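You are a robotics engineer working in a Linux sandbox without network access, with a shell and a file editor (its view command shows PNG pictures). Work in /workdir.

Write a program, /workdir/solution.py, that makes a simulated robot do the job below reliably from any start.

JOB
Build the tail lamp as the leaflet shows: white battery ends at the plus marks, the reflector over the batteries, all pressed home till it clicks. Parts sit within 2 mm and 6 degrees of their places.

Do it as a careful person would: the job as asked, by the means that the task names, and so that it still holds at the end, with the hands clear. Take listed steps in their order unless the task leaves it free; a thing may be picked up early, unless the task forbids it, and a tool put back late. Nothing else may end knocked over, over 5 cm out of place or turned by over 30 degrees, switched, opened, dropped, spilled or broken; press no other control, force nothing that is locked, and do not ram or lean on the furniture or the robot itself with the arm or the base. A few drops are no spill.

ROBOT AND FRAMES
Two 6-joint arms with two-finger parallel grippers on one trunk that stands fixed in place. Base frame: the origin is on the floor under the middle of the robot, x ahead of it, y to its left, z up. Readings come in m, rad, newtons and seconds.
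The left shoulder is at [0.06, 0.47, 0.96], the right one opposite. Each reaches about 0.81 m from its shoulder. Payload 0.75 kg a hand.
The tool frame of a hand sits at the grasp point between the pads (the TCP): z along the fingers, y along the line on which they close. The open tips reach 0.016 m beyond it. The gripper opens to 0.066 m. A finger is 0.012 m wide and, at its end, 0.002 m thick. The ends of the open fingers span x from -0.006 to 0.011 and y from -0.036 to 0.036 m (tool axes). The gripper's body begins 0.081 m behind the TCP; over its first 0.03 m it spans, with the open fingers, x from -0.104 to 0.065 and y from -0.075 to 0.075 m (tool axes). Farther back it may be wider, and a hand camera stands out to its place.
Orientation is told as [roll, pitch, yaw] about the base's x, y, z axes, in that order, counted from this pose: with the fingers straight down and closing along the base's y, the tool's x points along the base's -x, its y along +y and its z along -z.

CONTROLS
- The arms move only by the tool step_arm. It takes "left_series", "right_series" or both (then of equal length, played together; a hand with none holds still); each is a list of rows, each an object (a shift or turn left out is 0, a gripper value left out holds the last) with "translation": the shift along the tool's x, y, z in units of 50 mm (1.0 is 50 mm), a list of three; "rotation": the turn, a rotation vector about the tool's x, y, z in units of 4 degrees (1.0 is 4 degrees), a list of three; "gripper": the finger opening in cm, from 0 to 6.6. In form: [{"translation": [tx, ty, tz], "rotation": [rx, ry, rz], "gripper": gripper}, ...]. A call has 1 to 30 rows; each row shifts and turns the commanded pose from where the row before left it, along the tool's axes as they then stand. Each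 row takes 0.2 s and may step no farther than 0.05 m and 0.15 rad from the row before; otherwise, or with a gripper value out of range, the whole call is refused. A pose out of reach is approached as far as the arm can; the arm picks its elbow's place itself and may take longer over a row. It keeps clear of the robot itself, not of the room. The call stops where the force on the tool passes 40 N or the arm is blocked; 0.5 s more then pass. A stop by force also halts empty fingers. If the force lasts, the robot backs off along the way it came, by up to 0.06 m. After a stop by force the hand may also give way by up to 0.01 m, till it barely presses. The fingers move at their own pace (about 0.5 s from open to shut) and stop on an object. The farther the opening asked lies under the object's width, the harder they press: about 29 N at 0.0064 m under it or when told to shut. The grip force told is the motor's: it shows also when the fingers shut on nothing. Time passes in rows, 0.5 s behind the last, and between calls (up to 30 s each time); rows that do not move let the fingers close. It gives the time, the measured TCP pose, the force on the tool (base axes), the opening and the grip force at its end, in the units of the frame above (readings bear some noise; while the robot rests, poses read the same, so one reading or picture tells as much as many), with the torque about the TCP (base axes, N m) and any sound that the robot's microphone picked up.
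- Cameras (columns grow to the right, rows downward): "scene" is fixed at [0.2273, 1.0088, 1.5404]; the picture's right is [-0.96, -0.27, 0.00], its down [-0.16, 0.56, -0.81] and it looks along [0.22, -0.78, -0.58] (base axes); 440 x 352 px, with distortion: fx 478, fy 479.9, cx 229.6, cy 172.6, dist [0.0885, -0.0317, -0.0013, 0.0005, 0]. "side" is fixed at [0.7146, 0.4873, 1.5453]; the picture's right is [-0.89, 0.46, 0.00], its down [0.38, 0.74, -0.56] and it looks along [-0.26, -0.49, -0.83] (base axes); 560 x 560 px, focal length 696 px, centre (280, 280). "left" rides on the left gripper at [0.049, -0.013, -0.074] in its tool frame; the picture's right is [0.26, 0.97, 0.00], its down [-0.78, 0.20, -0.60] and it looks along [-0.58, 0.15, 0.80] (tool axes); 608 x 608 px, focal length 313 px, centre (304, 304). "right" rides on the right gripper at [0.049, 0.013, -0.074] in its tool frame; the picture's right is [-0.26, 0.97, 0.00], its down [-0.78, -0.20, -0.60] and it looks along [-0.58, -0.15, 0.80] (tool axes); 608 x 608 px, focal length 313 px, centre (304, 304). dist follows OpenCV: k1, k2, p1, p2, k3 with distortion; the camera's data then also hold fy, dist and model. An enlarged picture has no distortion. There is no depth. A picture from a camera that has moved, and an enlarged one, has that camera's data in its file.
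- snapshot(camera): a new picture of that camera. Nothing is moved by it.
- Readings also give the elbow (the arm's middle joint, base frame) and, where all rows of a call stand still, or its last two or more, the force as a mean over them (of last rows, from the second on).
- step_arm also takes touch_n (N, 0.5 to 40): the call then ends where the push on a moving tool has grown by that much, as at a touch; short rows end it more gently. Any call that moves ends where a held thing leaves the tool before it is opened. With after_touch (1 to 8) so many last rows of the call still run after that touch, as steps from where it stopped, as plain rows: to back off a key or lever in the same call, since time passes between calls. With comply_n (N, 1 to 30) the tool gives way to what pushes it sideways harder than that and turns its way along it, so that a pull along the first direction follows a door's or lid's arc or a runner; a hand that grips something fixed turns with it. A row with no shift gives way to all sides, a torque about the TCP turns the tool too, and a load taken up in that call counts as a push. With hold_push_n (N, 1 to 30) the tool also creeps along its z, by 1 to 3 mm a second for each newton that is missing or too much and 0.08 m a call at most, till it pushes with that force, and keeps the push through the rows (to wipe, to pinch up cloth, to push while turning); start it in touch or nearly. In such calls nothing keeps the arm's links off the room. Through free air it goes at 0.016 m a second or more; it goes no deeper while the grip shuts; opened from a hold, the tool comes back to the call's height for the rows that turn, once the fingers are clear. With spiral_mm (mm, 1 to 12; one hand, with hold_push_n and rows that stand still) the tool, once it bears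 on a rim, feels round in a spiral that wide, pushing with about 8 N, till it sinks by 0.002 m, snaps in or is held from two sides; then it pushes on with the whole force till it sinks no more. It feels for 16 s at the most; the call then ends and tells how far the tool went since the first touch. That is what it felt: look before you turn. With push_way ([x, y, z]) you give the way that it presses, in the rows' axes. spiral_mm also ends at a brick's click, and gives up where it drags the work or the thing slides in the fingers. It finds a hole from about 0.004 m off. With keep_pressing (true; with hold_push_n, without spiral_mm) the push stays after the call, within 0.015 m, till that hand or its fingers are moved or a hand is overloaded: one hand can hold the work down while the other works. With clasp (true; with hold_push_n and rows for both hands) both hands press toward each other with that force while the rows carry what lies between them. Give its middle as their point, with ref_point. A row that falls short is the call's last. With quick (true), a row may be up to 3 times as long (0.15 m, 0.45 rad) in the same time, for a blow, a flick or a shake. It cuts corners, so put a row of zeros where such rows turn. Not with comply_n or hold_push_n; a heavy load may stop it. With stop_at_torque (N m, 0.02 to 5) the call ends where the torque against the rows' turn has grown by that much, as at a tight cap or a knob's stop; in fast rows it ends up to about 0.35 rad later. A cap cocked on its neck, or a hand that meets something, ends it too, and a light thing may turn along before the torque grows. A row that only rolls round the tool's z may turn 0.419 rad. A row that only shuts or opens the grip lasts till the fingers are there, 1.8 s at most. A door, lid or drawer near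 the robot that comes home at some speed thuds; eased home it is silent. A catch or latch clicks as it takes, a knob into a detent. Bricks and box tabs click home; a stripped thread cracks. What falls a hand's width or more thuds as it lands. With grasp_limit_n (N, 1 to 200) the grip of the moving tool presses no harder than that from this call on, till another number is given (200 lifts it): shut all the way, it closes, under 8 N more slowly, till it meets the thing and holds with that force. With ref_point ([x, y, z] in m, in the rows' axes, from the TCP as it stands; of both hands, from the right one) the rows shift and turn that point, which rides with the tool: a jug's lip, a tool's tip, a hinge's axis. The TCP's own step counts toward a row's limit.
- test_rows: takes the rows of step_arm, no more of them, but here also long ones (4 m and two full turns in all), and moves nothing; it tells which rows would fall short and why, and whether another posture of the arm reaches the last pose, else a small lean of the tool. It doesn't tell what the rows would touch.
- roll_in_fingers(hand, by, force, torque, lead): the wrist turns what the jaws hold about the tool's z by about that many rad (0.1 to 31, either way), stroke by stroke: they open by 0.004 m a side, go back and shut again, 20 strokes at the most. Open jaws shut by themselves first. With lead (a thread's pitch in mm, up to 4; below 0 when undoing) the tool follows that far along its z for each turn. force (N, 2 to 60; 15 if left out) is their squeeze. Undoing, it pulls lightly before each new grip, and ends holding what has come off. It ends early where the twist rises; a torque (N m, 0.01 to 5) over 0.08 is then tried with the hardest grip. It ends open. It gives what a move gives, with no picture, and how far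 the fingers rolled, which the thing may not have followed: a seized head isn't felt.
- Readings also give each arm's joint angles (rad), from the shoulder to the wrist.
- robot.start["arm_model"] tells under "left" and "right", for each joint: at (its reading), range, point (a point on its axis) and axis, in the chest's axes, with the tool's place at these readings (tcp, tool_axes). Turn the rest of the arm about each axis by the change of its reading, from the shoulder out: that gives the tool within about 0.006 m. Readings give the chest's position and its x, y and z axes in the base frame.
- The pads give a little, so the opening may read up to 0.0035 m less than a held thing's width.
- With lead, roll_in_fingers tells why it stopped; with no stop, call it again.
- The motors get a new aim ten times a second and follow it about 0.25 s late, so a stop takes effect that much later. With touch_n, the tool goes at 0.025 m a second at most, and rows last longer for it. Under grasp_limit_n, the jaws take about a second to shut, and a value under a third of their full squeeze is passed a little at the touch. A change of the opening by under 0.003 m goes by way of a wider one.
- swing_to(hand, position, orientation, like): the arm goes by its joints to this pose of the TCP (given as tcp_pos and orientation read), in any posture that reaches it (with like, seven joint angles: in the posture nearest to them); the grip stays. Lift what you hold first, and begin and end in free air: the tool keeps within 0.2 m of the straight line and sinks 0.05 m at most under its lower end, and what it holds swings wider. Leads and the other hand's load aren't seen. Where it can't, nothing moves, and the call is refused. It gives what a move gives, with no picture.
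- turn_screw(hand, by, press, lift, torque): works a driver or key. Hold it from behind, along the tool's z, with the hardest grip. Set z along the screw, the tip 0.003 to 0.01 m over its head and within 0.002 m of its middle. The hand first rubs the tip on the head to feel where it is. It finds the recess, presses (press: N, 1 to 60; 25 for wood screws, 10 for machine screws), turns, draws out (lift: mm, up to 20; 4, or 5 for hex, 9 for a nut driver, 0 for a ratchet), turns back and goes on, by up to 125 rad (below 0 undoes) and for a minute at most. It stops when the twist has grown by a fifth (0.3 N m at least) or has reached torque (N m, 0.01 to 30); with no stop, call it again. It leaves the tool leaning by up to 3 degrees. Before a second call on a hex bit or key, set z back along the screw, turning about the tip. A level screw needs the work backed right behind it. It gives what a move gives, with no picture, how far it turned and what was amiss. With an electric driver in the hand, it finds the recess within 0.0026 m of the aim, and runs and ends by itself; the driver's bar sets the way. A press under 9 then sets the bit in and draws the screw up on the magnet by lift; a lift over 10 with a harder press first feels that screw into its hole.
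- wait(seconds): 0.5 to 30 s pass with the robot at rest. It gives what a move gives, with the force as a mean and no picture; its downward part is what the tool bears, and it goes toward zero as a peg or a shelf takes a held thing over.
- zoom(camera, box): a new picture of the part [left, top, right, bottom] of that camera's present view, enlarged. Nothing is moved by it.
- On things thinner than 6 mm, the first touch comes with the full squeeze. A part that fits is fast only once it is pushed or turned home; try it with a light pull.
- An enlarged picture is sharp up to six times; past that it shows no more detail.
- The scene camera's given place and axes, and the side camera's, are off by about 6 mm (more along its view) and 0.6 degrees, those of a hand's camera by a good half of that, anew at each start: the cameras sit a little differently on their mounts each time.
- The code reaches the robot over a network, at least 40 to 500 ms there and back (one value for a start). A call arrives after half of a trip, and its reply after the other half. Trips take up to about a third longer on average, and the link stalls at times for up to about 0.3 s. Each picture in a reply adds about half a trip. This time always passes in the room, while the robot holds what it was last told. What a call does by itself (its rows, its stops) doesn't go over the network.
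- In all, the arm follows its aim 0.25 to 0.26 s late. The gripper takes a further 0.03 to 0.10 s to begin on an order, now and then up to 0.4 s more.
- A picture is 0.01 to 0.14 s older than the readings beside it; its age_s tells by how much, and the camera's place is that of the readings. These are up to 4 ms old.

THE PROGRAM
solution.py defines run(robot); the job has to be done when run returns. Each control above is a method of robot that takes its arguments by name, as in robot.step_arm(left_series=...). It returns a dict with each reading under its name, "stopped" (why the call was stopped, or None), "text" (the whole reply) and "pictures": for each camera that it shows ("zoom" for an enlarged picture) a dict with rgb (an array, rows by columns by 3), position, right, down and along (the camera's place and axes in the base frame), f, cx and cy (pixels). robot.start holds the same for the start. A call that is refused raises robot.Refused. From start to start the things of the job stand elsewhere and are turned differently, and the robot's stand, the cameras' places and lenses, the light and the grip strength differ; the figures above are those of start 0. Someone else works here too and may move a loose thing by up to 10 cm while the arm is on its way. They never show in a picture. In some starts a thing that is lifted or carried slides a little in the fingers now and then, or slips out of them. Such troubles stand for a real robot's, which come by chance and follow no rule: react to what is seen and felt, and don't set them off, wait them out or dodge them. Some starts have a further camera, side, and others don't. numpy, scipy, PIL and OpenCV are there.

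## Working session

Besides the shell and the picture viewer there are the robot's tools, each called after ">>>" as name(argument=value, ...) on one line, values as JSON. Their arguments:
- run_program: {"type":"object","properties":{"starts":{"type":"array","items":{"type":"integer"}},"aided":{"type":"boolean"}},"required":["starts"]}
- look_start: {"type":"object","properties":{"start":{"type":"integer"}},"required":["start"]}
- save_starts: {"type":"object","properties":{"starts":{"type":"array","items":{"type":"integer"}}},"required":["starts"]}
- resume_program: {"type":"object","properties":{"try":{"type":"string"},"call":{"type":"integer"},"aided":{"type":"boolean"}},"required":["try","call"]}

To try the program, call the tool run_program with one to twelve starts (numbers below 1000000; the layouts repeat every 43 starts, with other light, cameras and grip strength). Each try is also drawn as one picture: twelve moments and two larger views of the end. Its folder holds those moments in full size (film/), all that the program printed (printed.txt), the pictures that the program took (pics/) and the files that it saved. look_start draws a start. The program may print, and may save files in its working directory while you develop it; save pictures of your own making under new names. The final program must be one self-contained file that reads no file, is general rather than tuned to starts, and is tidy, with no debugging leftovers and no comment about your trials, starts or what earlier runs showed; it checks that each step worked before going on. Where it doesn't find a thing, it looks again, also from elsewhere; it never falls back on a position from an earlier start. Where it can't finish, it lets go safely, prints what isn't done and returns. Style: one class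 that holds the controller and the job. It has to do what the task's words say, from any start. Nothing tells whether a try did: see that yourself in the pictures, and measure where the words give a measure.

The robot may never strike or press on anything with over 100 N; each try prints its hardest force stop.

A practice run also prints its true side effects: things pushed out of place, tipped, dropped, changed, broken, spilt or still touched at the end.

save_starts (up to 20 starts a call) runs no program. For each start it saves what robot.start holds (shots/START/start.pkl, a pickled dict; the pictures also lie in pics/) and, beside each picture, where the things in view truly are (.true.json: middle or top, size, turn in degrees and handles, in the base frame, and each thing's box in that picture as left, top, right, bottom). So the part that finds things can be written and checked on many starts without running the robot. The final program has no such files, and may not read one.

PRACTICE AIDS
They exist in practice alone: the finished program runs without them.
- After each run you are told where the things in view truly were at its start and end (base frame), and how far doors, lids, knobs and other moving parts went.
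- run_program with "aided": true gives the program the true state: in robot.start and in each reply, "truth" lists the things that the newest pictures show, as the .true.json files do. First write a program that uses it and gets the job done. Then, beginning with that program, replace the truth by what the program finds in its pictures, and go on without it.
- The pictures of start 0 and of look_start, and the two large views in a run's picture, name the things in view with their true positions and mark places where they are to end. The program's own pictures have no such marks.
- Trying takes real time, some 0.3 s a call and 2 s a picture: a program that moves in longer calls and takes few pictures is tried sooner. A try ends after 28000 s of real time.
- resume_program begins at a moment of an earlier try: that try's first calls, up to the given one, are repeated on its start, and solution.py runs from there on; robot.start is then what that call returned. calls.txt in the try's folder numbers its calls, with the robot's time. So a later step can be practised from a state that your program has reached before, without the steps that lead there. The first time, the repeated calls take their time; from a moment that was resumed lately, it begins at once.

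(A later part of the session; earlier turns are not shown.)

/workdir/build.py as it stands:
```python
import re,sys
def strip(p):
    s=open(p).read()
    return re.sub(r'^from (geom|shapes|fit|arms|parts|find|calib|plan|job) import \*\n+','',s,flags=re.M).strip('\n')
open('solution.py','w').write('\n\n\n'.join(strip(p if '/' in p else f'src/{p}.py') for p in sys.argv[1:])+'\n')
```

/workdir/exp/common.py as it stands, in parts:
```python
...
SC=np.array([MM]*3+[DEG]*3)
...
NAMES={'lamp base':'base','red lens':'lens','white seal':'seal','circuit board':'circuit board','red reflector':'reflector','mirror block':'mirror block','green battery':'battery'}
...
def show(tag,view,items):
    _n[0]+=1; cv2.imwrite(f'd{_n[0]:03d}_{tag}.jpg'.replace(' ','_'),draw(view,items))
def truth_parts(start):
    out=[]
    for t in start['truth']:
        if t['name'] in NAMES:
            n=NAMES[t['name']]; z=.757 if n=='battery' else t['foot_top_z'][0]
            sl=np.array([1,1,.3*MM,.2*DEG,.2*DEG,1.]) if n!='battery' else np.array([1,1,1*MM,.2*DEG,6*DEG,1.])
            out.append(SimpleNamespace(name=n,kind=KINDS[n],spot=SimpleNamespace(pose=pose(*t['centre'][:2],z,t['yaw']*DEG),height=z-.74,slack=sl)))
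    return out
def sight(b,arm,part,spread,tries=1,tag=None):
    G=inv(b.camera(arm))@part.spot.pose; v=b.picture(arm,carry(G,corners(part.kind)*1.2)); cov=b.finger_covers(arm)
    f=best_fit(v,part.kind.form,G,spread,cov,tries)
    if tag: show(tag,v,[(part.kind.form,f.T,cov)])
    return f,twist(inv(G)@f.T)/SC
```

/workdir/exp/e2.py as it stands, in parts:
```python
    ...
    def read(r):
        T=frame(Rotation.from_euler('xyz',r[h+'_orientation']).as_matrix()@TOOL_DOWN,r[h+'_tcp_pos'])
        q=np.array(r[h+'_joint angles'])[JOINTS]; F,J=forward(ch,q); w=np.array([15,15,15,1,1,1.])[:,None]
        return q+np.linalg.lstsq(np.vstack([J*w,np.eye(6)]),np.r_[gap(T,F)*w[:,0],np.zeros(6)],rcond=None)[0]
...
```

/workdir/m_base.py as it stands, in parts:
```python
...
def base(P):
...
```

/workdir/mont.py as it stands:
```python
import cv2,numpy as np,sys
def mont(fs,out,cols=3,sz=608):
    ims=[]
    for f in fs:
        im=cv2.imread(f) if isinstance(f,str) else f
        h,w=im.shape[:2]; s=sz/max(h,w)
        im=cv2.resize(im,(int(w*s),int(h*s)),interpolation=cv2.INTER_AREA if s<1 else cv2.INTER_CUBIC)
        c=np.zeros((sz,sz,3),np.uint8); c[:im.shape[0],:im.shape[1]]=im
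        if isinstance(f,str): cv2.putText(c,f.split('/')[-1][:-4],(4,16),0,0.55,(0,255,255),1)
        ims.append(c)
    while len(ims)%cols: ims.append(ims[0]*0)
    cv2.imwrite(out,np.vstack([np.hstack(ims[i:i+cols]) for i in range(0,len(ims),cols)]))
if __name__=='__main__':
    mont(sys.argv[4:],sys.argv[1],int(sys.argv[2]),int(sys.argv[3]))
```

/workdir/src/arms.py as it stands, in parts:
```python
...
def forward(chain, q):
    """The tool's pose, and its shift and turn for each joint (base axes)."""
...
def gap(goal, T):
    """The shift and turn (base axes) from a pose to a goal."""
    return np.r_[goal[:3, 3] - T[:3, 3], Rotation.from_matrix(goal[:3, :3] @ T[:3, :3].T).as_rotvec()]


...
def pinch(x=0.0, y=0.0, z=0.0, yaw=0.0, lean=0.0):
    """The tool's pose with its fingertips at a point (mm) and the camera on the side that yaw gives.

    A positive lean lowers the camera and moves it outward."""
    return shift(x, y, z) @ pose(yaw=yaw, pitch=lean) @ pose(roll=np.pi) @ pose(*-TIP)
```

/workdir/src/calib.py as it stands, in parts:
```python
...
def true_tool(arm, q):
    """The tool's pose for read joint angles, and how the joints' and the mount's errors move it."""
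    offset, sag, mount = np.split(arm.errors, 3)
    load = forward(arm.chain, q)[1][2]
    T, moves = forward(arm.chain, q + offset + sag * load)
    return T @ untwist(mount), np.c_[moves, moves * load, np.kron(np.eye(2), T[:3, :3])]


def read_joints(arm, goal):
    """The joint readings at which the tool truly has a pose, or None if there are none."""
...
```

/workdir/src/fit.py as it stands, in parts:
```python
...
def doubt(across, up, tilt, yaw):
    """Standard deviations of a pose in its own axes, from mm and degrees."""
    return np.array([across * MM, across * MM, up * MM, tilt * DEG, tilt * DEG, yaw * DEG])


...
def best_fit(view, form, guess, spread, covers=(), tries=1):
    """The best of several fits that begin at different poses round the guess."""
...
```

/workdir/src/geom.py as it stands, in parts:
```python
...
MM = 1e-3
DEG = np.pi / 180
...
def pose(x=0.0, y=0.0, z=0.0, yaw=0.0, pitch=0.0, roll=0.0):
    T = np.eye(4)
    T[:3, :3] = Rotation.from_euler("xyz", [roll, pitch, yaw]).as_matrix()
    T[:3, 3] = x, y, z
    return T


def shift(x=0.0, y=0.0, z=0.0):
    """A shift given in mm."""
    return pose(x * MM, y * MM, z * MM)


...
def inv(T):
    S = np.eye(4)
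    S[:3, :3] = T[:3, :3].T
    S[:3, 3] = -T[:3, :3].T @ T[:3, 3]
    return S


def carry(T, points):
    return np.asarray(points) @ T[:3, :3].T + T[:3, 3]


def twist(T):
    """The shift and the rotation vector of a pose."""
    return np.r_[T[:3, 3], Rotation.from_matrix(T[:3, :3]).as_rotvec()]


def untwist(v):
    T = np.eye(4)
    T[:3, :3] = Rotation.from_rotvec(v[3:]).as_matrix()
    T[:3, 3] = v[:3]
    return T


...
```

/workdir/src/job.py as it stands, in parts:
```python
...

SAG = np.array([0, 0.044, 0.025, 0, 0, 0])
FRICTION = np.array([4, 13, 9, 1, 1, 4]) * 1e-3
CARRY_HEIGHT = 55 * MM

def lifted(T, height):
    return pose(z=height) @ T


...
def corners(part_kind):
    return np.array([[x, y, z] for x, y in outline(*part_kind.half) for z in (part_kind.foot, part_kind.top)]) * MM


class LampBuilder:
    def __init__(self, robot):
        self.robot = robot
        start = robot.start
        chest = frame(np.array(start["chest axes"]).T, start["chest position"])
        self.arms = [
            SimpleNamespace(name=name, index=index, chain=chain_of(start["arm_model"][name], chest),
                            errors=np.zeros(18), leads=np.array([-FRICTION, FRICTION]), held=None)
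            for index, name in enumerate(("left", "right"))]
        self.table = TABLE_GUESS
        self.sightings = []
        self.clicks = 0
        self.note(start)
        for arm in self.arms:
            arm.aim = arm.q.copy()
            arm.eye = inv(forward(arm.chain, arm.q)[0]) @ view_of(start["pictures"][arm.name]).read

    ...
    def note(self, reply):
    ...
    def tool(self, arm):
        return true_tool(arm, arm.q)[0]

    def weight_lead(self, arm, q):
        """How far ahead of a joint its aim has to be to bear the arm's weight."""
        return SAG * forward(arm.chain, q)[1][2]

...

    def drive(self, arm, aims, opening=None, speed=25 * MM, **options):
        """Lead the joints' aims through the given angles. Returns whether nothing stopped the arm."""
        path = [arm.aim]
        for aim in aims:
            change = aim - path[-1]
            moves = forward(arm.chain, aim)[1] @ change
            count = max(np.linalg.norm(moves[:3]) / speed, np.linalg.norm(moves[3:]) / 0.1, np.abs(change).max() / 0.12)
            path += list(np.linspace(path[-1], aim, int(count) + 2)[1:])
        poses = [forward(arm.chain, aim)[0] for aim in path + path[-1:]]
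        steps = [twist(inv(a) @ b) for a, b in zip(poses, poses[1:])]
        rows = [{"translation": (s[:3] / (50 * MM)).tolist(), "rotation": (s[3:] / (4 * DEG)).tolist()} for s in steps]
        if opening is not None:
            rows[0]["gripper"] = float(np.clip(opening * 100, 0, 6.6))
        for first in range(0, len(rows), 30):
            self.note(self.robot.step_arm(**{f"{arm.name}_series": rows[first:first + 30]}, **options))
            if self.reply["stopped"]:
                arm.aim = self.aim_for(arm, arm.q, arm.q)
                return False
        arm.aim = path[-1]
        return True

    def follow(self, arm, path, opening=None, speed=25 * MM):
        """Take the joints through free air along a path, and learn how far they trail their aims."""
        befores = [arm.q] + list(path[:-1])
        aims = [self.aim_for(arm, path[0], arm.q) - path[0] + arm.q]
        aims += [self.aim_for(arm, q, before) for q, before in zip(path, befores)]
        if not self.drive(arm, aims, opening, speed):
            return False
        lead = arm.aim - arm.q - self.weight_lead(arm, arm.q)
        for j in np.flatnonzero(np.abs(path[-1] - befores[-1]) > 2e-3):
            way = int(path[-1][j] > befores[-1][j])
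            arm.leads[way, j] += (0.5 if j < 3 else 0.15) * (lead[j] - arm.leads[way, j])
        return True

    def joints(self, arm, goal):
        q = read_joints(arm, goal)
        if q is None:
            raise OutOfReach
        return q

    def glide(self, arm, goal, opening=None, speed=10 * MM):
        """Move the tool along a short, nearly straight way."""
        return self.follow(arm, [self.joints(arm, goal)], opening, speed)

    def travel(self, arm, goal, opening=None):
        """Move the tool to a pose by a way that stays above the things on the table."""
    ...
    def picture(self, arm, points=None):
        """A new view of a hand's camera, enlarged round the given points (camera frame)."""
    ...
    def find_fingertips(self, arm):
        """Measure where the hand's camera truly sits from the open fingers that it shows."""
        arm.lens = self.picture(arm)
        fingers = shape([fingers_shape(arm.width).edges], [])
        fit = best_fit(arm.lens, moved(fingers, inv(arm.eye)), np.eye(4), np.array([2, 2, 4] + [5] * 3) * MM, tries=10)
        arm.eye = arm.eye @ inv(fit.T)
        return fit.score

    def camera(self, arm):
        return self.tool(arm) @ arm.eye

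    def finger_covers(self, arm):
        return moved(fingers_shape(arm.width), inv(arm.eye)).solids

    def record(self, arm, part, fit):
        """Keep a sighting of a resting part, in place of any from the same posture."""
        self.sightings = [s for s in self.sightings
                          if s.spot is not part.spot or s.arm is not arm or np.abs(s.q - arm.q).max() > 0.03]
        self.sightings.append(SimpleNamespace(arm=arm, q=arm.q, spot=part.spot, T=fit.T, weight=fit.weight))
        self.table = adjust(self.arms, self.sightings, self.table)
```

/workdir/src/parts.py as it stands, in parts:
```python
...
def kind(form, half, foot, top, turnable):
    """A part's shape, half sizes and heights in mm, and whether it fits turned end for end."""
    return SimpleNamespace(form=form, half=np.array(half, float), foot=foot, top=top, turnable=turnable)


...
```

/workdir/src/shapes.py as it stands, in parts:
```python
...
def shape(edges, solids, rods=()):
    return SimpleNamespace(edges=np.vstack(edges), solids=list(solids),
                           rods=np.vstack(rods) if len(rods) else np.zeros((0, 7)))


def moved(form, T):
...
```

View /workdir/v/a.png

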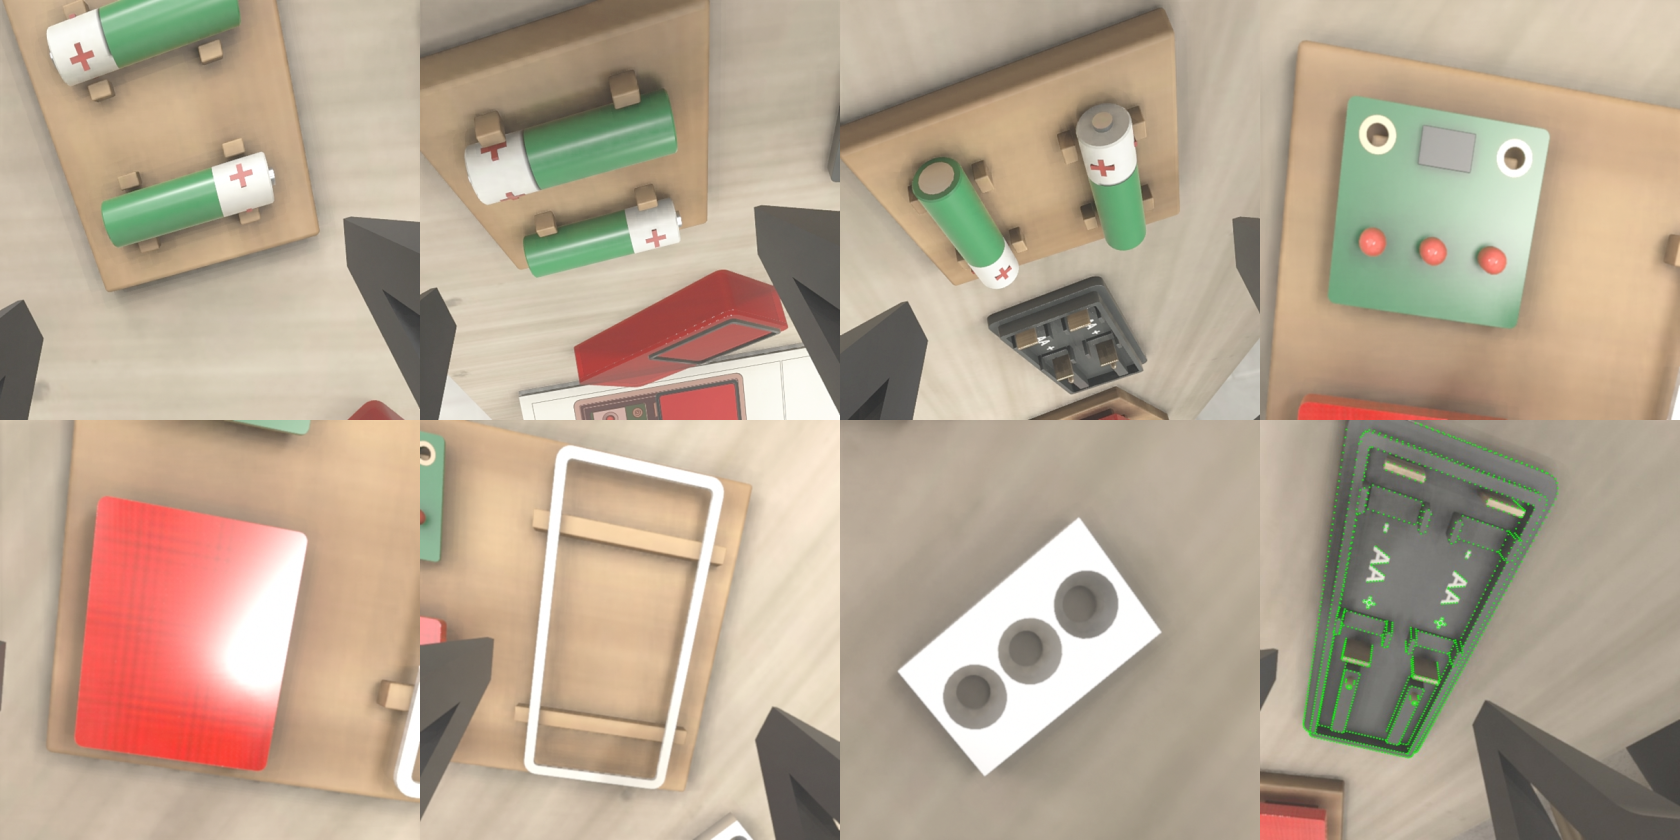

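```bash
cd /workdir; python3 - <<'E'
s=open('src/job.py').read()
s=s.replace('''SAG = np.array([0, 0.044, 0.025, 0, 0, 0])
FRICTION = np.array([4, 13, 9, 1, 1, 4]) * 1e-3
''','''STIFFNESS = np.array([43, 265, 227, 10, 37, 10])  # N m per rad
SAG = np.array([0, 12, 6, 3.3, 3.3, 0]) / STIFFNESS  # rad per m of lever
FRICTION = np.array([4, 12, 9, 1, 1, 4]) * 1e-3  # rad that a sliding joint trails its aim
SCATTER = np.array([1.5, 3, 4, 2, 3.5, 3]) * 1e-3  # rad round the place where it comes to rest
RUN_UP = np.array([6, 8, 10, 12, 14, 14]) * 1e-3  # rad that make sure that it breaks loose
''')
s=s.replace('''errors=np.zeros(18), leads=np.array([-FRICTION, FRICTION]), held=None)''','''errors=np.zeros(18), lag=np.c_[np.zeros(6), SAG, FRICTION], held=None,
                            lag_doubt=np.array([np.diag([4e-3, 0.3 * s, 0.3 * f + 1e-3]) ** 2 for s, f in zip(SAG, FRICTION)]))''')
a=s.index("    def weight_lead"); b=s.index("    def drive")
s=s[:a]+'''    def lag_terms(self, arm, q, ways):
        """What a joint's lag behind its aim grows with: a bias, the weight's lever and the way it slides."""
        return np.c_[np.ones(6), forward(arm.chain, q)[1][2], ways]

    def aim_for(self, arm, q, ways=np.zeros(6)):
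        return q + (arm.lag * self.lag_terms(arm, q, ways)).sum(1)

'''+s[b:]
s=s.replace("arm.aim = self.aim_for(arm, arm.q, arm.q)\n","arm.aim = self.aim_for(arm, arm.q)\n                arm.lag_doubt[:, 0, 0] += 1e-4\n")
a=s.index("        befores = "); b=s.index("    def joints(")
s=s[:a]+'''        changes = np.diff([arm.q, *path], axis=0)
        ways = np.sign(changes) * (np.abs(changes) > 1e-3)
        aims = [self.aim_for(arm, q, way) for q, way in zip([arm.q, *path], [ways[0], *ways])]
        arm.lag_doubt[:, 0, 0] += (5e-4 + min(0.01 * np.abs(path[-1] - arm.q).max(), 4e-3)) ** 2
        if not self.drive(arm, aims, opening, speed):
            return False
        terms = self.lag_terms(arm, arm.q, ways[-1])
        for j in np.flatnonzero(ways[-1]):
            spread = arm.lag_doubt[j] @ terms[j]
            gain = spread / (terms[j] @ spread + SCATTER[j] ** 2)
            arm.lag[j] += gain * np.clip(arm.aim[j] - arm.q[j] - arm.lag[j] @ terms[j], -0.02, 0.02)
            arm.lag_doubt[j] -= np.outer(gain, spread)
        return True

    def miss_of(self, arm, goal, point):
        """How far a point of the tool (its pose in the tool frame) is from its goal, in the goal's axes."""
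        T, moves = true_tool(arm, arm.q)
        here, back = T @ point, np.kron(np.eye(2), goal[:3, :3].T)
        moves = moves[:, :6]
        moves[:3] += np.cross(moves[3:].T, here[:3, 3] - T[:3, 3]).T
        return back @ gap(goal, here), back @ moves

    def nudge(self, arm, goal, point, tolerance):
        """Correct a small miss with as few joints as will do, since each one that moves adds scatter."""
        miss, moves = self.miss_of(arm, goal, point)
        lifts = (goal[:3, :3] @ moves[:3])[2]
        miss, moves = miss / tolerance, moves / tolerance[:, None]
        choices = []
        for bits in range(1, 64):
            used = (bits >> np.arange(6)) & 1
            slope = moves * used
            change = np.linalg.solve(slope.T @ slope + 30 * np.eye(6), slope.T @ miss)
            choices.append((((miss - slope @ change) ** 2).sum() + 0.03 * ((slope * SCATTER) ** 2).sum() + 0.1 * used.sum(),
                            bits, change))
        change = min(choices)[2]
        ways = np.sign(np.where(np.abs(lifts) > 0.1, -lifts, change)) * (change != 0)
        run_up = np.where(change * ways > RUN_UP, 0, ways * (np.minimum(change * ways, 0) - RUN_UP))
        path = [arm.q + run_up, arm.q + change]
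        return self.follow(arm, path if run_up.any() else path[1:], speed=5 * MM)

    def home_in(self, arm, goal, point, tolerance, tries=12):
        """Nudge until the readings put a point of the tool at its goal."""
        for _ in range(tries):
            if np.all(np.abs(self.miss_of(arm, goal, point)[0]) < tolerance):
                return True
            self.nudge(arm, goal, point, tolerance)
        return False

    def bear_down(self, arm, force, point):
        """Aim so that a point of the tool pushes straight down with a force."""
        here = pose(*(self.tool(arm) @ point)[:3, 3])
        lifts = self.miss_of(arm, here, point)[1][2]
        ways = -np.sign(lifts) * (np.abs(lifts) > 0.1)
        rest = self.aim_for(arm, arm.q, ways)
        return self.drive(arm, [rest, rest - force * lifts / STIFFNESS], speed=4 * MM)

    def grip(self, arm, opening):
        self.note(self.robot.step_arm(**{f"{arm.name}_series": [{"gripper": float(np.clip(opening * 100, 0, 6.6))}, {}, {}]}))

'''+s[b:]
open('src/job.py','w').write(s)
E
cat >> exp/common.py <<'E'
def say(b,tag):
    r=b.reply; extra={k:v for k,v in r.items() if not k.startswith(('left_','right_','chest')) and k not in('pictures','truth','text','clock') and v}
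    print('   ',tag,'t',r['clock'],extra,[l for l in r['text'].split('\n') if not l.startswith(('left_','right_','chest','clock'))])
def calibrate(b,arm,base):
    for k,(z,yaw,lean) in enumerate([(110,0,10),(110,180,10),(70,0,20),(70,180,20),(70,90,20),(70,-90,20)]):
        try: b.travel(arm,base.spot.pose@pinch(0,0,z,yaw*DEG+np.pi,lean*DEG))
        except OutOfReach: continue
        n=sum(s.arm is arm for s in b.sightings)
        f,d=sight(b,arm,base,doubt(12,8,3,4) if n<1 else doubt(4,3,1,2),16 if n<1 else 5); print('cal',round(f.score,2),f.count,d); b.record(arm,base,f)
def park(b,arm): b.travel(arm,pinch(250,400*(1-2*arm.index),950,np.pi))
def pick(b,arm,part,x,z,yaw,lean,width):
    G=pinch(x,0,z,yaw,lean); pt=inv(G)@shift(x,0,z); at=lambda h:part.spot.pose@shift(x,0,z+h); top=part.kind.top-z
    b.travel(arm,at(top+40)@inv(pt),.066)
    f,d=sight(b,arm,part,doubt(4,2,1,2),8,'see_'+part.name); b.record(arm,part,f); print(part.name,'far',round(f.score,2),f.count,d)
    b.glide(arm,at(top+7)@inv(pt)); b.home_in(arm,at(top+7),pt,doubt(1.5,3,1.5,1))
    f,d=sight(b,arm,part,doubt(1.5,1,.7,1),3); b.record(arm,part,f); print(part.name,'near',round(f.score,2),f.count,d)
    b.grip(arm,min(width+14,66)*MM)
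    b.home_in(arm,at(top+7),pt,doubt(1,3,1.2,.8))
    b.glide(arm,at(.5)@inv(pt),speed=4*MM); m0=b.miss_of(arm,at(0),pt)[0]/SC
    ok=b.home_in(arm,at(0),pt,doubt(2.5,1.1,2,2),6); print('  down',m0,b.miss_of(arm,at(0),pt)[0]/SC,ok)
    part.grip=inv(b.tool(arm))@part.spot.pose
    b.grip(arm,0); say(b,'shut'); print('  width',arm.width,b.reply[arm.name+'_grasp_force'])
    cur=inv(G)@np.eye(4); g=twist(inv(cur)@part.grip); g[[1,3,5]]=0; part.grip=cur@untwist(g)
    b.glide(arm,lifted(b.tool(arm),.03))
    G=inv(arm.eye)@part.grip; v=b.picture(arm,carry(G,corners(part.kind))); cov=b.finger_covers(arm)
    f=best_fit(v,part.kind.form,G,doubt(1.5,1,2,1),cov,5); show('held_'+part.name,v,[(part.kind.form,f.T,cov)]); print('  held',round(f.score,2),f.count,twist(inv(G)@f.T)/SC,arm.width)
    part.grip=arm.eye@f.T
def both(b,arm,part,base,form,tag=None,sp=1):
    Gh=inv(arm.eye)@part.grip; Gb=inv(b.camera(arm))@base.spot.pose; cov=b.finger_covers(arm)
    v=b.picture(arm,np.vstack([carry(Gh,corners(part.kind)),carry(Gb,corners(base.kind))]))
    fh=best_fit(v,part.kind.form,Gh,doubt(.7,.7,1,.5),cov,2); cb=cov+moved(part.kind.form,fh.T).solids
    fb=best_fit(v,form,Gb,doubt(sp,sp*.7,.4*sp,.5*sp),cb,3)
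    if tag: show(tag,v,[(part.kind.form,fh.T,cov),(form,fb.T,cb)])
    part.grip=arm.eye@fh.T; base.spot.pose=b.camera(arm)@fb.T
    return 'held %.2f %d %s base %.2f %d %s'%(fh.score,fh.count,twist(inv(Gh)@fh.T)/SC,fb.score,fb.count,twist(inv(Gb)@fb.T)/SC)
E
cat > exp/e4.py <<'E'
def run(robot):
    b=LampBuilder(robot); L,R=b.arms; P=truth_parts(robot.start); get=lambda n:[p for p in P if p.name==n]; base=get('base')[0]
    park(b,L); park(b,R); print(b.find_fingertips(L),b.find_fingertips(R))
    calibrate(b,L,base); park(b,L); calibrate(b,R,base)
    form=base.kind.form; last=R
    bats=get('battery')
    for part,arm,seat,entry,(x,z,yaws,lean,w),tol in[(bats[0],R,shift(-23,13,13.5),11.5,(0,-2,(0,180),0,14),.6),(bats[1],R,shift(-23,-13,13.5),11.5,(0,-2,(0,180),0,14),.6),
        (get('circuit board')[0],L,shift(29,0,12),5,(0,-1,(180,0),0,38),.5),(get('mirror block')[0],L,shift(35,0,13.6),8.5,(0,4,(180,0),0,37),.6),(get('seal')[0],L,shift(0,0,5),6,(0,-1,(0,180),0,58),.25)]:
        if arm is not last: park(b,last); last=arm
        for yaw in yaws:
            G=pinch(x,0,z,yaw*DEG,lean*DEG)
            if all(read_joints(arm,lifted(T@G,h)) is not None for T in(part.spot.pose,base.spot.pose@seat) for h in(0,.05)): break
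        pick(b,arm,part,x,z,yaw*DEG,lean*DEG,w)
        at=lambda h:base.spot.pose@seat@shift(z=h); miss=lambda h:-b.miss_of(arm,at(h),part.grip)[0]/SC
        b.travel(arm,at(entry+18)@inv(part.grip)); print('  high',both(b,arm,part,base,form,'high',2.5))
        b.home_in(arm,at(entry+18),part.grip,doubt(1.5,3,1.5,1)); b.glide(arm,at(entry+4)@inv(part.grip),speed=4*MM)
        T=np.array([tol*MM,tol*MM,1.5*MM,1.2*DEG,1.2*DEG,tol*MM/part.kind.half.max()/MM]); 
        for k in range(6):
            t0=b.reply['clock']; b.home_in(arm,at(entry+2.5),part.grip,T,15); s=both(b,arm,part,base,form,'low' if k==0 else None); print('  low',s,'\n      miss',miss(entry+2.5),b.reply['clock']-t0)
            if np.all(np.abs(miss(entry+2.5))*SC<T): break
        b.glide(arm,at(-1)@inv(part.grip),speed=2*MM); say(b,'down'); print('  in',miss(0),arm.force,both(b,arm,part,base,form,'in'),'\n      miss',miss(0))
        for F in(5,12,22):
            b.bear_down(arm,F,part.grip); say(b,f'press {F}'); print('      miss',miss(0),arm.force,arm.width)
        print('  pressed',both(b,arm,part,base,form,'pressed'),miss(0))
        b.drive(arm,[b.aim_for(arm,arm.q)],speed=6*MM); b.grip(arm,(w+4)*MM); say(b,'open')
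        b.glide(arm,lifted(b.tool(arm),.04)); b.grip(arm,.066)
        print('  after',[(t['name'],t['centre'],t['foot_top_z'],t['tilt']) for t in robot.snapshot(camera=arm.name)['truth'] if NAMES.get(t['name']) in('base',part.name)])
        mv=moved(part.kind.form,seat); form=shape([form.edges],form.solids+mv.solids,[form.rods])
        f,d=sight(b,arm,base,doubt(2,1,.5,1),3,'after'); base.spot=SimpleNamespace(pose=b.camera(arm)@f.T,height=0,slack=base.spot.slack)
    park(b,L)
E
python3 build.py geom shapes fit arms parts calib job exp/common.py exp/e4.py
```

```text
(no output)
```

>>> run_program(starts=[16], aided=true)

```text
start 16: the program crashed; ended at 220 s after 73 calls; force stops 0; side effects: lamp cell is still touched; picture: runs/011_start16/film.png
truly, at the start (base frame, m): lamp base middle [0.326, 0.064, 0.749], turned 109.0 degrees; mirror block middle [0.469, 0.212, 0.745], turned -13.0 degrees; white seal middle [0.367, 0.263, 0.759], turned -62.0 degrees; green battery middle [0.322, -0.076, 0.757], turned -77.0 degrees; green battery middle [0.366, -0.066, 0.757], turned 103.0 degrees; circuit board middle [0.277, 0.253, 0.763], turned -62.0 degrees; red lens middle [0.502, -0.019, 0.753], turned -41.0 degrees; red reflector middle [0.307, 0.197, 0.761], turned -62.0 degrees; ribbed board middle [0.344, -0.071, 0.748], turned -77.0 degrees; dome nut middle [0.526, 0.433, 0.756], turned -90.0 degrees; ribbed board middle [0.335, 0.246, 0.749], turned -62.0 degrees; amber reflector middle [0.63, 0.433, 0.78], turned 0.0 degrees; pedal end plate middle [0.576, 0.465, 0.759], turned -90.0 degrees; dome nut middle [0.526, 0.497, 0.756], turned -90.0 degrees; peg board middle [0.608, 0.465, 0.752], turned -90.0 degrees;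 amber reflector middle [0.63, 0.497, 0.78], turned 0.0 degrees
truly, at the end (base frame, m): lamp base middle [0.328, 0.066, 0.749], turned 109.0 degrees; mirror block middle [0.469, 0.212, 0.745], turned -13.0 degrees; white seal middle [0.367, 0.263, 0.759], turned -62.0 degrees; green battery middle [0.323, 0.04, 0.754], turned 109.0 degrees; green battery middle [0.365, -0.067, 0.785], turned 103.0 degrees; circuit board middle [0.277, 0.253, 0.763], turned -62.0 degrees; red lens middle [0.502, -0.019, 0.753], turned -41.0 degrees; red reflector middle [0.307, 0.197, 0.761], turned -62.0 degrees; ribbed board middle [0.344, -0.071, 0.748], turned -77.0 degrees; ribbed board middle [0.335, 0.246, 0.749], turned -62.0 degrees; dome nut middle [0.526, 0.433, 0.756], turned -90.0 degrees; dome nut middle [0.526, 0.497, 0.756], turned -90.0 degrees; leaflet middle [0.699, 0.092, 0.873], turned -87.0 degrees; pedal end plate middle [0.576, 0.465, 0.759], turned -90.0 degrees; dust cap middle [0.498, 0.62, 0.75], turned -90.0 degrees; amber reflector middle [0.63, 0.433, 0.78], turned 0.0 degrees
-0.07 -0.17 -0.1 ] [-4.5 -9.3  8.1] held 0.54 118 [-0.06  0.2  -0.11  0.    0.22 -0.31] base 0.49 606 [ 0.67 -0.19  0.03 -0.08 -0.03 -0.01] 
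      miss [ 0.03  0.02  4.52  0.01  0.08 -0.4 ]
    press 5 t 167.7 {"right joints allow a turn about the tool's z of": [0.698, -5.236]} ["right joints allow a turn about the tool's z of: [0.698, -5.236]"]
      miss [ 0.1  -0.43  1.84 -0.06  0.   -0.42] [-0.3  1.2  7.1] 0.0129
    press 12 t 170.3 {"right joints allow a turn about the tool's z of": [0.698, -5.236], 'heard': 'snap'} ["right joints allow a turn about the tool's z of: [0.698, -5.236]", 'heard: snap']
      miss [ 0.45 -1.01 -0.12 -0.39  0.02 -0.28] [ 2.8  6.8 13.7] 0.0129
    press 22 t 174.6 {"right joints allow a turn about the tool's z of": [0.698, -5.236]} ["right joints allow a turn about the tool's z of: [0.698, -5.236]"]
      miss [ 0.5  -1.21 -0.68 -0.77  0.14 -0.07] [ 0.5  1.7 23.6] 0.013
  pressed held 0.56 119 [-0.07  0.07  0.5   0.    0.52 -0.2 ] base 0.49 620 [ 0.56 -1.5   0.11 -0.   -0.   -0.03] [-0.13  0.35 -0.29 -0.76  0.66 -0.24]
    open t 180.3 {"right joints allow a turn about the tool's z of": [0.698, -5.236]} ["right joints allow a turn about the tool's z of: [0.698, -5.236]"]
  after [('lamp base', [0.328, 0.066, 0.749], [0.74, 0.758], 0), ('green battery', [0.323, 0.04, 0.754], [0.746, 0.762], 8), ('green battery', [0.366, -0.066, 0.757], [0.749, 0.765], 5)]
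battery far 0.51 159 [ 4.61 -2.44 -0.22  0.   -0.18  0.89]
battery near 0.5 159 [-0.09 -0.33 -0.16  0.   -0.2   0.02]
  down [-0.21  0.53 -2.27  0.32  0.04 -0.12] [ 0.46 -0.28  0.32  0.24 -0.02 -0.06] True
    shut t 216.8 {"right joints allow a turn about the tool's z of": [3.84, -2.094]} ["right joints allow a turn about the tool's z of: [3.84, -2.094]"]
  width 0.0129 33.5
  held 0.49 105 [ 0.27 -0.1  -0.01  0.   -0.35 -0.11] 0.0129
Traceback (most recent call last):
  File "solution.py", line 829, in run
    b.travel(arm,at(entry+18)@inv(part.grip)); print('  high',both(b,arm,part,base,form,'high',2.5))
    ~~~~~~~~^^^^^^^^^^^^^^^^^^^^^^^^^^^^^^^^^
  File "solution.py", line 701, in travel
    path = [arm.q, self.joints(arm, goal)]
                   ~~~~~~~~~~~^^^^^^^^^^^
  File "solution.py", line 692, in joints
    raise OutOfReach
<run_path>.OutOfReach
```

```bash
cd /workdir; cut -c1-220 runs/011_start16/printed.txt | head -30; python3 mont.py v/a.png 4 440 runs/011_start16/d*.jpg
```

```text
0.5697603521132875 0.5255893637997453
cal 0.51 1396 [-5.96  6.34 -2.21  1.04  1.85  3.83]
cal 0.44 1448 [ 1.76  1.23 -0.08  0.99  0.31  0.34]
cal 0.48 1290 [ 0.47 -0.54  0.49 -0.2  -0.04 -0.02]
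cal 0.43 1370 [ 0.03 -0.62  0.44  0.22 -0.06  0.12]
cal 0.46 1532 [ 0.01 -0.01  0.48  0.09  0.09 -0.01]
cal 0.44 1544 [ 0.12 -0.23 -0.26 -0.05 -0.16  0.07]
cal 0.49 981 [-14.23   7.83  -0.13   2.36   0.84   0.86]
cal 0.51 1256 [ 1.46 -0.43 -0.28 -0.33  0.05  0.33]
cal 0.51 1525 [ 1.06  1.09  0.36 -0.04 -0.09 -0.17]
battery far 0.43 166 [-3.65  2.46 -0.81 -0.    0.14  0.95]
battery near 0.44 169 [-0.58 -0.42 -0.16 -0.    0.36  0.04]
  down [-0.21 -0.27 -1.09 -0.06  0.04  0.01] [-0.21 -0.27 -1.09 -0.06  0.04  0.01] True
    shut t 134.9 {"right joints allow a turn about the tool's z of": [3.84, -2.094]} ["right joints allow a turn about the tool's z of: [3.84, -2.094]"]
  width 0.0129 33.0
  held 0.46 119 [-0.21  0.02  0.26 -0.    0.32 -0.27] 0.0129
  high held 0.52 119 [ 0.09  0.1   0.04 -0.   -0.13  0.49] base 0.53 694 [0.05 0.11 0.24 0.15 0.02 0.09]
  low held 0.51 119 [ 0.01  0.02  0.03 -0.   -0.01  0.2 ] base 0.52 623 [ 0.18 -0.12 -0.36 -0.09 -0.16 -0.1 ] 
      miss [0.03 0.2  0.93 0.35 0.15 0.1 ] 6.099999999999994
    down t 165.1 {"right joints allow a turn about the tool's z of": [0.698, -5.236]} ["right joints allow a turn about the tool's z of: [0.698, -5.236]"]
  in [ 0.76 -0.34  4.63 -0.07 -0.17 -0.1 ] [-4.5 -9.3  8.1] held 0.54 118 [-0.06  0.2  -0.11  0.    0.22 -0.31] base 0.49 606 [ 0.67 -0.19  0.03 -0.08 -0.03 -0.01] 
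      miss [ 0.03  0.02  4.52  0.01  0.08 -0.4 ]
    press 5 t 167.7 {"right joints allow a turn about the tool's z of": [0.698, -5.236]} ["right joints allow a turn about the tool's z of: [0.698, -5.236]"]
      miss [ 0.1  -0.43  1.84 -0.06  0.   -0.42] [-0.3  1.2  7.1] 0.0129
    press 12 t 170.3 {"right joints allow a turn about the tool's z of": [0.698, -5.236], 'heard': 'snap'} ["right joints allow a turn about the tool's z of: [0.698, -5.236]", 'heard: snap']
      miss [ 0.45 -1.01 -0.12 -0.39  0.02 -0.28] [ 2.8  6.8 13.7] 0.0129
    press 22 t 174.6 {"right joints allow a turn about the tool's z of": [0.698, -5.236]} ["right joints allow a turn about the tool's z of: [0.698, -5.236]"]
      miss [ 0.5  -1.21 -0.68 -0.77  0.14 -0.07] [ 0.5  1.7 23.6] 0.013
  pressed held 0.56 119 [-0.07  0.07  0.5   0.    0.52 -0.2 ] base 0.49 620 [ 0.56 -1.5   0.11 -0.   -0.   -0.03] [-0.13  0.35 -0.29 -0.76  0.66 -0.24]
    open t 180.3 {"right joints allow a turn about the tool's z of": [0.698, -5.236]} ["right joints allow a turn about the tool's z of: [0.698, -5.236]"]
```

View /workdir/v/a.png

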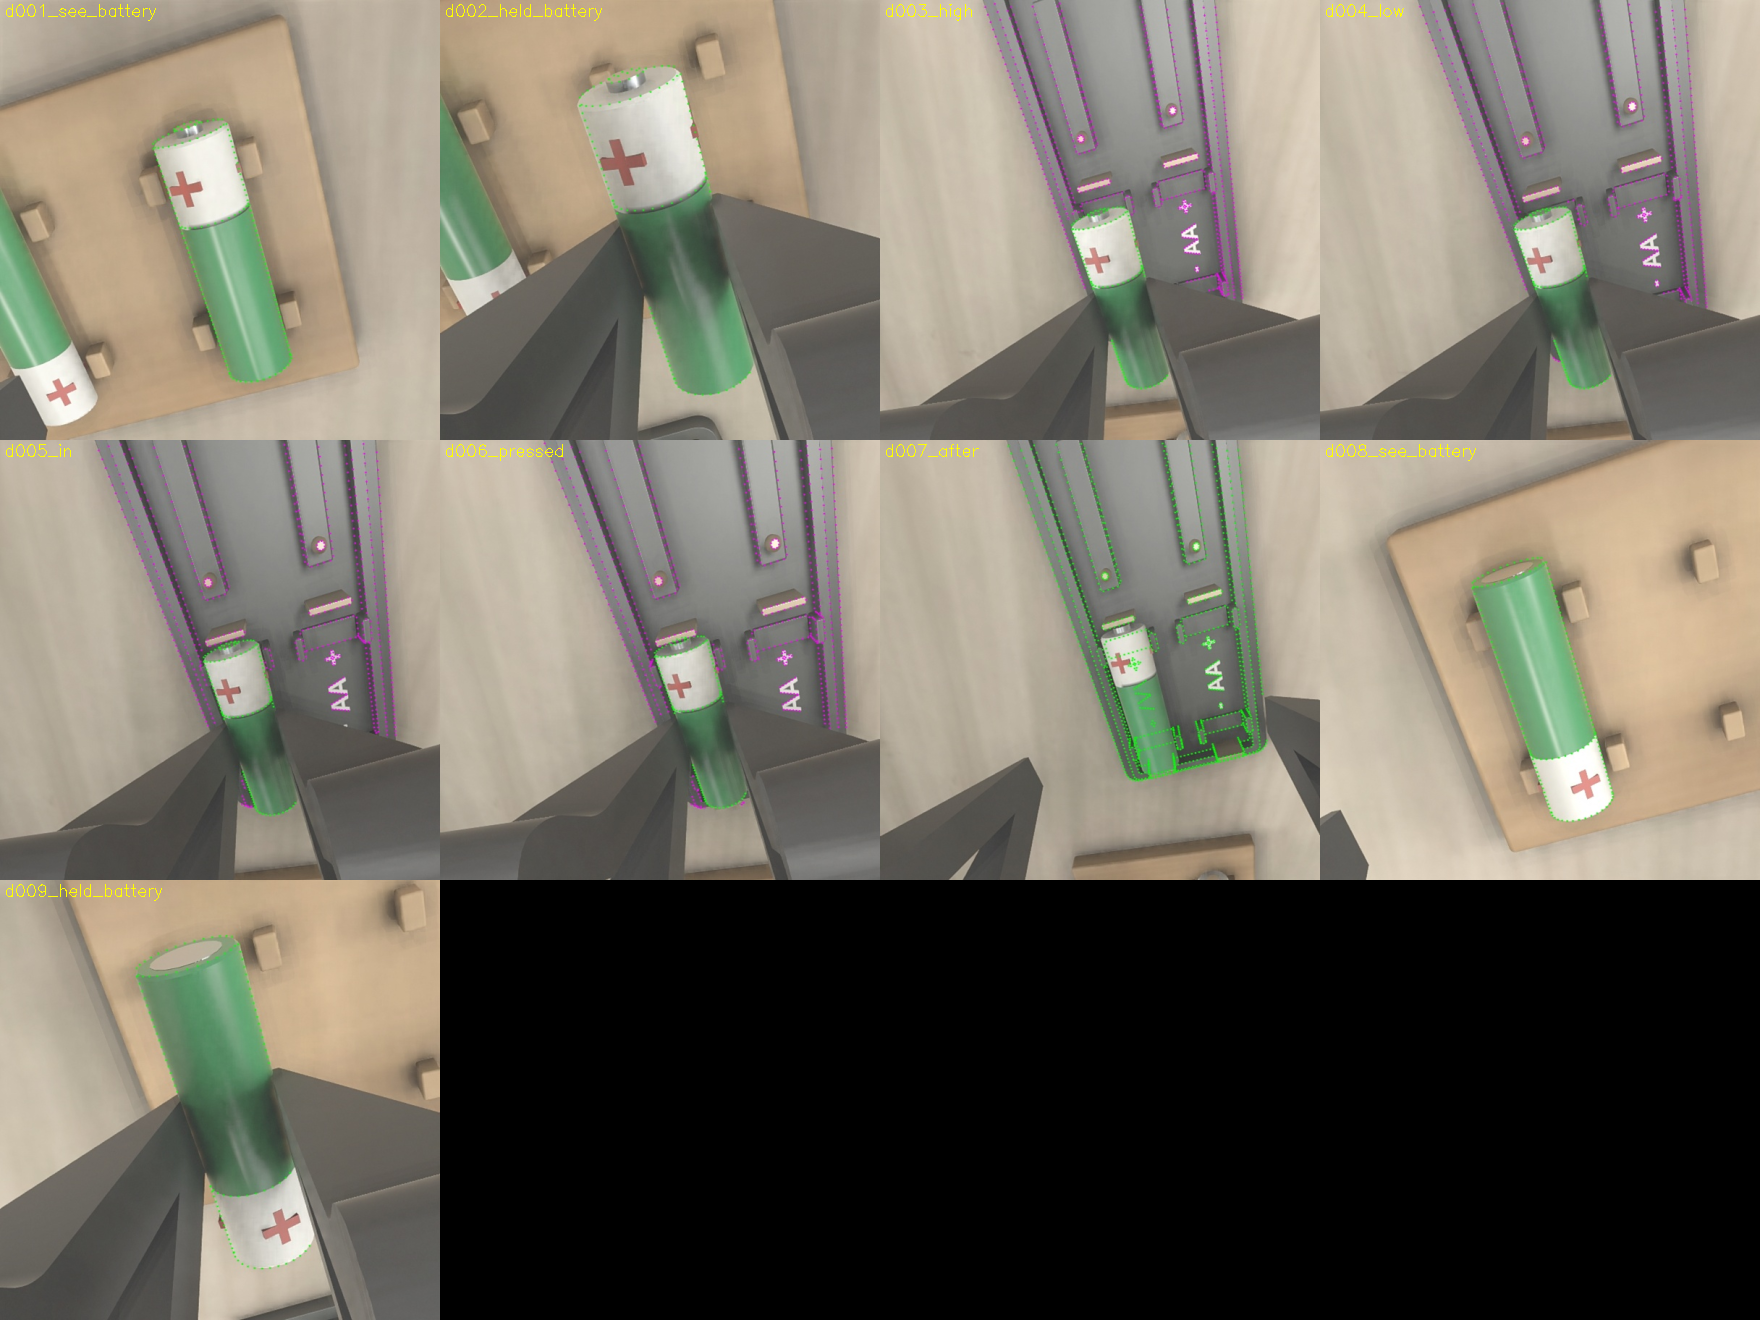

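```bash
cd /workdir; python3 - <<'E'
s=open('exp/common.py').read()
a=s.index("    r=b.reply; extra"); b=s.index("def calibrate")
s=s[:a]+"    r=b.reply\n    if r.get('heard') or r['stopped']: print('    >>>',tag,r.get('heard'),r['stopped'])\n"+s[b:]
open('exp/common.py','w').write(s)
s=open('exp/e4.py').read()
s=s.replace("(0,-1,(0,180),0,58),.25)]:","(0,-1,(0,180),0,58),.25),\n        (get('lens')[0],L,shift(0,0,7),4,(0,15,(0,180),25,58),.3),(get('reflector')[0],L,shift(-26,0,31),2,(0,3.7,(0,180),0,44),.3)]:")
s=s.replace("for yaw in yaws:","for lean,yaw in[(lean+l,y) for l in(0,6,-6,12,-12,18,-18) for y in yaws]:")
s=s.replace("        pick(b,arm","        print('=====',part.name,lean,yaw)\n        pick(b,arm")
s=s.replace("say(b,f'press {F}'); print('      miss'","say(b,f'press {F}'); print('      miss',F")
s=s.replace("form=shape([form.edges],form.solids+mv.solids,[form.rods])","form=shape([form.edges]+([mv.edges] if part.name!='battery' else[]),form.solids+mv.solids,[form.rods]); base.kind=kind(form,(58,29),0,18 if part.name!='lens' else 33,False)")
open('exp/e4.py','w').write(s)
E
python3 build.py geom shapes fit arms parts calib job exp/common.py exp/e4.py
```

```text
(no output)
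```

>>> run_program(starts=[16], aided=true)

```text
start 16: the program ran to its end; ended at 836 s after 362 calls; force stops 0; side effects: none; picture: runs/012_start16/film.png
truly, at the start (base frame, m): lamp base middle [0.326, 0.064, 0.749], turned 109.0 degrees; mirror block middle [0.469, 0.212, 0.745], turned -13.0 degrees; white seal middle [0.367, 0.263, 0.759], turned -62.0 degrees; green battery middle [0.322, -0.076, 0.757], turned -77.0 degrees; green battery middle [0.366, -0.066, 0.757], turned 103.0 degrees; circuit board middle [0.277, 0.253, 0.763], turned -62.0 degrees; red lens middle [0.502, -0.019, 0.753], turned -41.0 degrees; red reflector middle [0.307, 0.197, 0.761], turned -62.0 degrees; ribbed board middle [0.344, -0.071, 0.748], turned -77.0 degrees; dome nut middle [0.526, 0.433, 0.756], turned -90.0 degrees; ribbed board middle [0.335, 0.246, 0.749], turned -62.0 degrees; amber reflector middle [0.63, 0.433, 0.78], turned 0.0 degrees; pedal end plate middle [0.576, 0.465, 0.759], turned -90.0 degrees; dome nut middle [0.526, 0.497, 0.756], turned -90.0 degrees; peg board middle [0.608, 0.465, 0.752], turned -90.0 degrees; amber reflector middle [0.63, 0.497, 0.78], turned 0.0 degrees
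truly, at the end (base frame, m): lamp base middle [0.351, 0.073, 0.749], turned 109.0 degrees; mirror block middle [0.331, 0.109, 0.76], turned 109.0 degrees; white seal middle [0.347, 0.071, 0.751], turned 109.0 degrees; green battery middle [0.346, 0.047, 0.754], turned 109.0 degrees; green battery middle [0.371, 0.056, 0.754], turned 111.0 degrees; circuit board middle [0.333, 0.104, 0.759], turned 108.0 degrees; red lens middle [0.345, 0.07, 0.764], turned 109.0 degrees; red reflector middle [0.334, 0.039, 0.777], turned 108.0 degrees; ribbed board middle [0.335, 0.246, 0.749], turned -62.0 degrees; dome nut middle [0.526, 0.433, 0.756], turned -90.0 degrees; dome nut middle [0.526, 0.497, 0.756], turned -90.0 degrees; pedal end plate middle [0.576, 0.465, 0.759], turned -90.0 degrees; dust cap middle [0.498, 0.62, 0.75], turned -90.0 degrees; ribbed board middle [0.344, -0.071, 0.748], turned -77.0 degrees; amber reflector middle [0.63, 0.433, 0.78], turned 0.0 degrees; peg board middle [0.608, 0.465, 0.752], turned -90.0 degrees
9 93 [-0.11 -0.1   0.06 -0.03  0.2   0.2 ] 
      miss [-0.05  0.29 -1.13  0.1   0.3  -0.18] 16.100000000000023
  in [ 0.3  -0.11  2.29 -0.07  0.19 -0.  ] [-7.7 11.2  6.3] held 0.48 654 [-0.01 -0.04  0.06 -0.17 -0.03  0.01] base 0.16 96 [-0.05  0.03  0.09 -0.08  0.18  0.44] 
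      miss [ 0.31 -0.2   2.26 -0.15 -0.02 -0.43]
      miss 5 [-0.08 -0.33  1.2  -0.21  0.12 -0.47] [ 3.4 -5.6  8.3] 0.057
      miss 12 [-0.19 -0.43  1.08 -0.22  0.34 -0.47] [ 3.9 -7.2 16.6] 0.057
      miss 22 [-1.05  0.23 -0.53  0.31  0.97  0.35] [ 1.9 -1.3 26.7] 0.0571
  pressed held 0.48 658 [ 0.65 -0.67  1.05 -1.98 -1.99 -0.13] base 0.17 25 [-0.26  0.   -0.03 -0.03 -0.01  0.15] [-0.12 -0.45  0.54 -1.64 -1.02  0.09]
  after [('lamp base', [0.338, 0.07, 0.749], [0.74, 0.758], 0), ('red lens', [0.331, 0.067, 0.765], [0.747, 0.783], 10)]
===== reflector 0 0
reflector far 0.61 233 [-3.3   1.    0.72  0.04 -0.1   1.01]
reflector near 0.57 232 [ 0.01  0.31 -0.37 -0.19  0.04  0.04]
  down [-0.06 -0.95 -0.86 -0.18  0.17  0.16] [-0.06 -0.95 -0.86 -0.18  0.17  0.16] True
  width 0.0428 33.6
  held 0.64 199 [-0.04 -0.17 -0.14 -0.34  0.25  0.16] 0.0428
  high held 0.55 199 [ 0.03  0.06 -0.    0.84  0.32 -0.08] base 0.44 189 [ 0.63  0.88  2.52 -0.91  0.86 -2.25]
  low held 0.46 199 [ 0.16 -0.03  0.12 -0.61 -0.53  0.2 ] base 0.41 179 [ 0.04 -0.58  0.32  0.02 -0.04 -0.25] 
      miss [ 0.26  0.31 -0.56 -0.56 -0.34  0.17] 16.200000000000045
  low held 0.44 199 [-0.04 -0.02  0.08  0.28  0.23 -0.05] base 0.40 180 [-0.08  0.07 -0.11  0.02 -0.02  0.09] 
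      miss [ 0.29  0.73  0.26  0.28  0.58 -0.19] 29.899999999999977
  low held 0.45 199 [ 0.01  0.06  0.04  0.09 -0.06  0.01] base 0.43 212 [-0.3   0.26 -0.12 -0.12  0.21 -0.08] 
      miss [ 0.02 -0.29  0.79  0.3   0.44  0.07] 8.100000000000023
  in [-1.34 -0.65  3.24 -0.32  0.35  0.22] [-4.5  9.   6.1] held 0.47 198 [-0.    0.04  0.03 -0.1  -0.05  0.  ] base 0.44 218 [ 0.31 -0.12  0.19 -0.13  0.18 -0.2 ] 
      miss [-1.75 -0.67  2.99 -0.29  0.12  0.42]
      miss 5 [-0.32  1.06 -0.04 -0.18 -0.16  0.16] [ 0.2 -3.6  7.5] 0.0428
      miss 12 [ 0.97  1.5  -2.41 -0.25 -0.17  0.05] [ 1.6 -3.5 12.9] 0.0428
      miss 22 [ 1.4   2.3  -4.01 -0.09 -0.1   0.05] [ 5.  -7.5 19.8] 0.0426
  pressed held 0.35 197 [ 0.86 -0.16  0.09 -2.6  -0.03 -0.5 ] base 0.27 296 [ 1.23 -0.29  0.19 -0.08  0.02 -0.29] [ 1.01  2.26 -4.11 -2.61 -0.15 -0.17]
  after [('lamp base', [0.351, 0.073, 0.749], [0.74, 0.758], 0), ('red reflector', [0.334, 0.039, 0.777], [0.771, 0.783], 6)]
```

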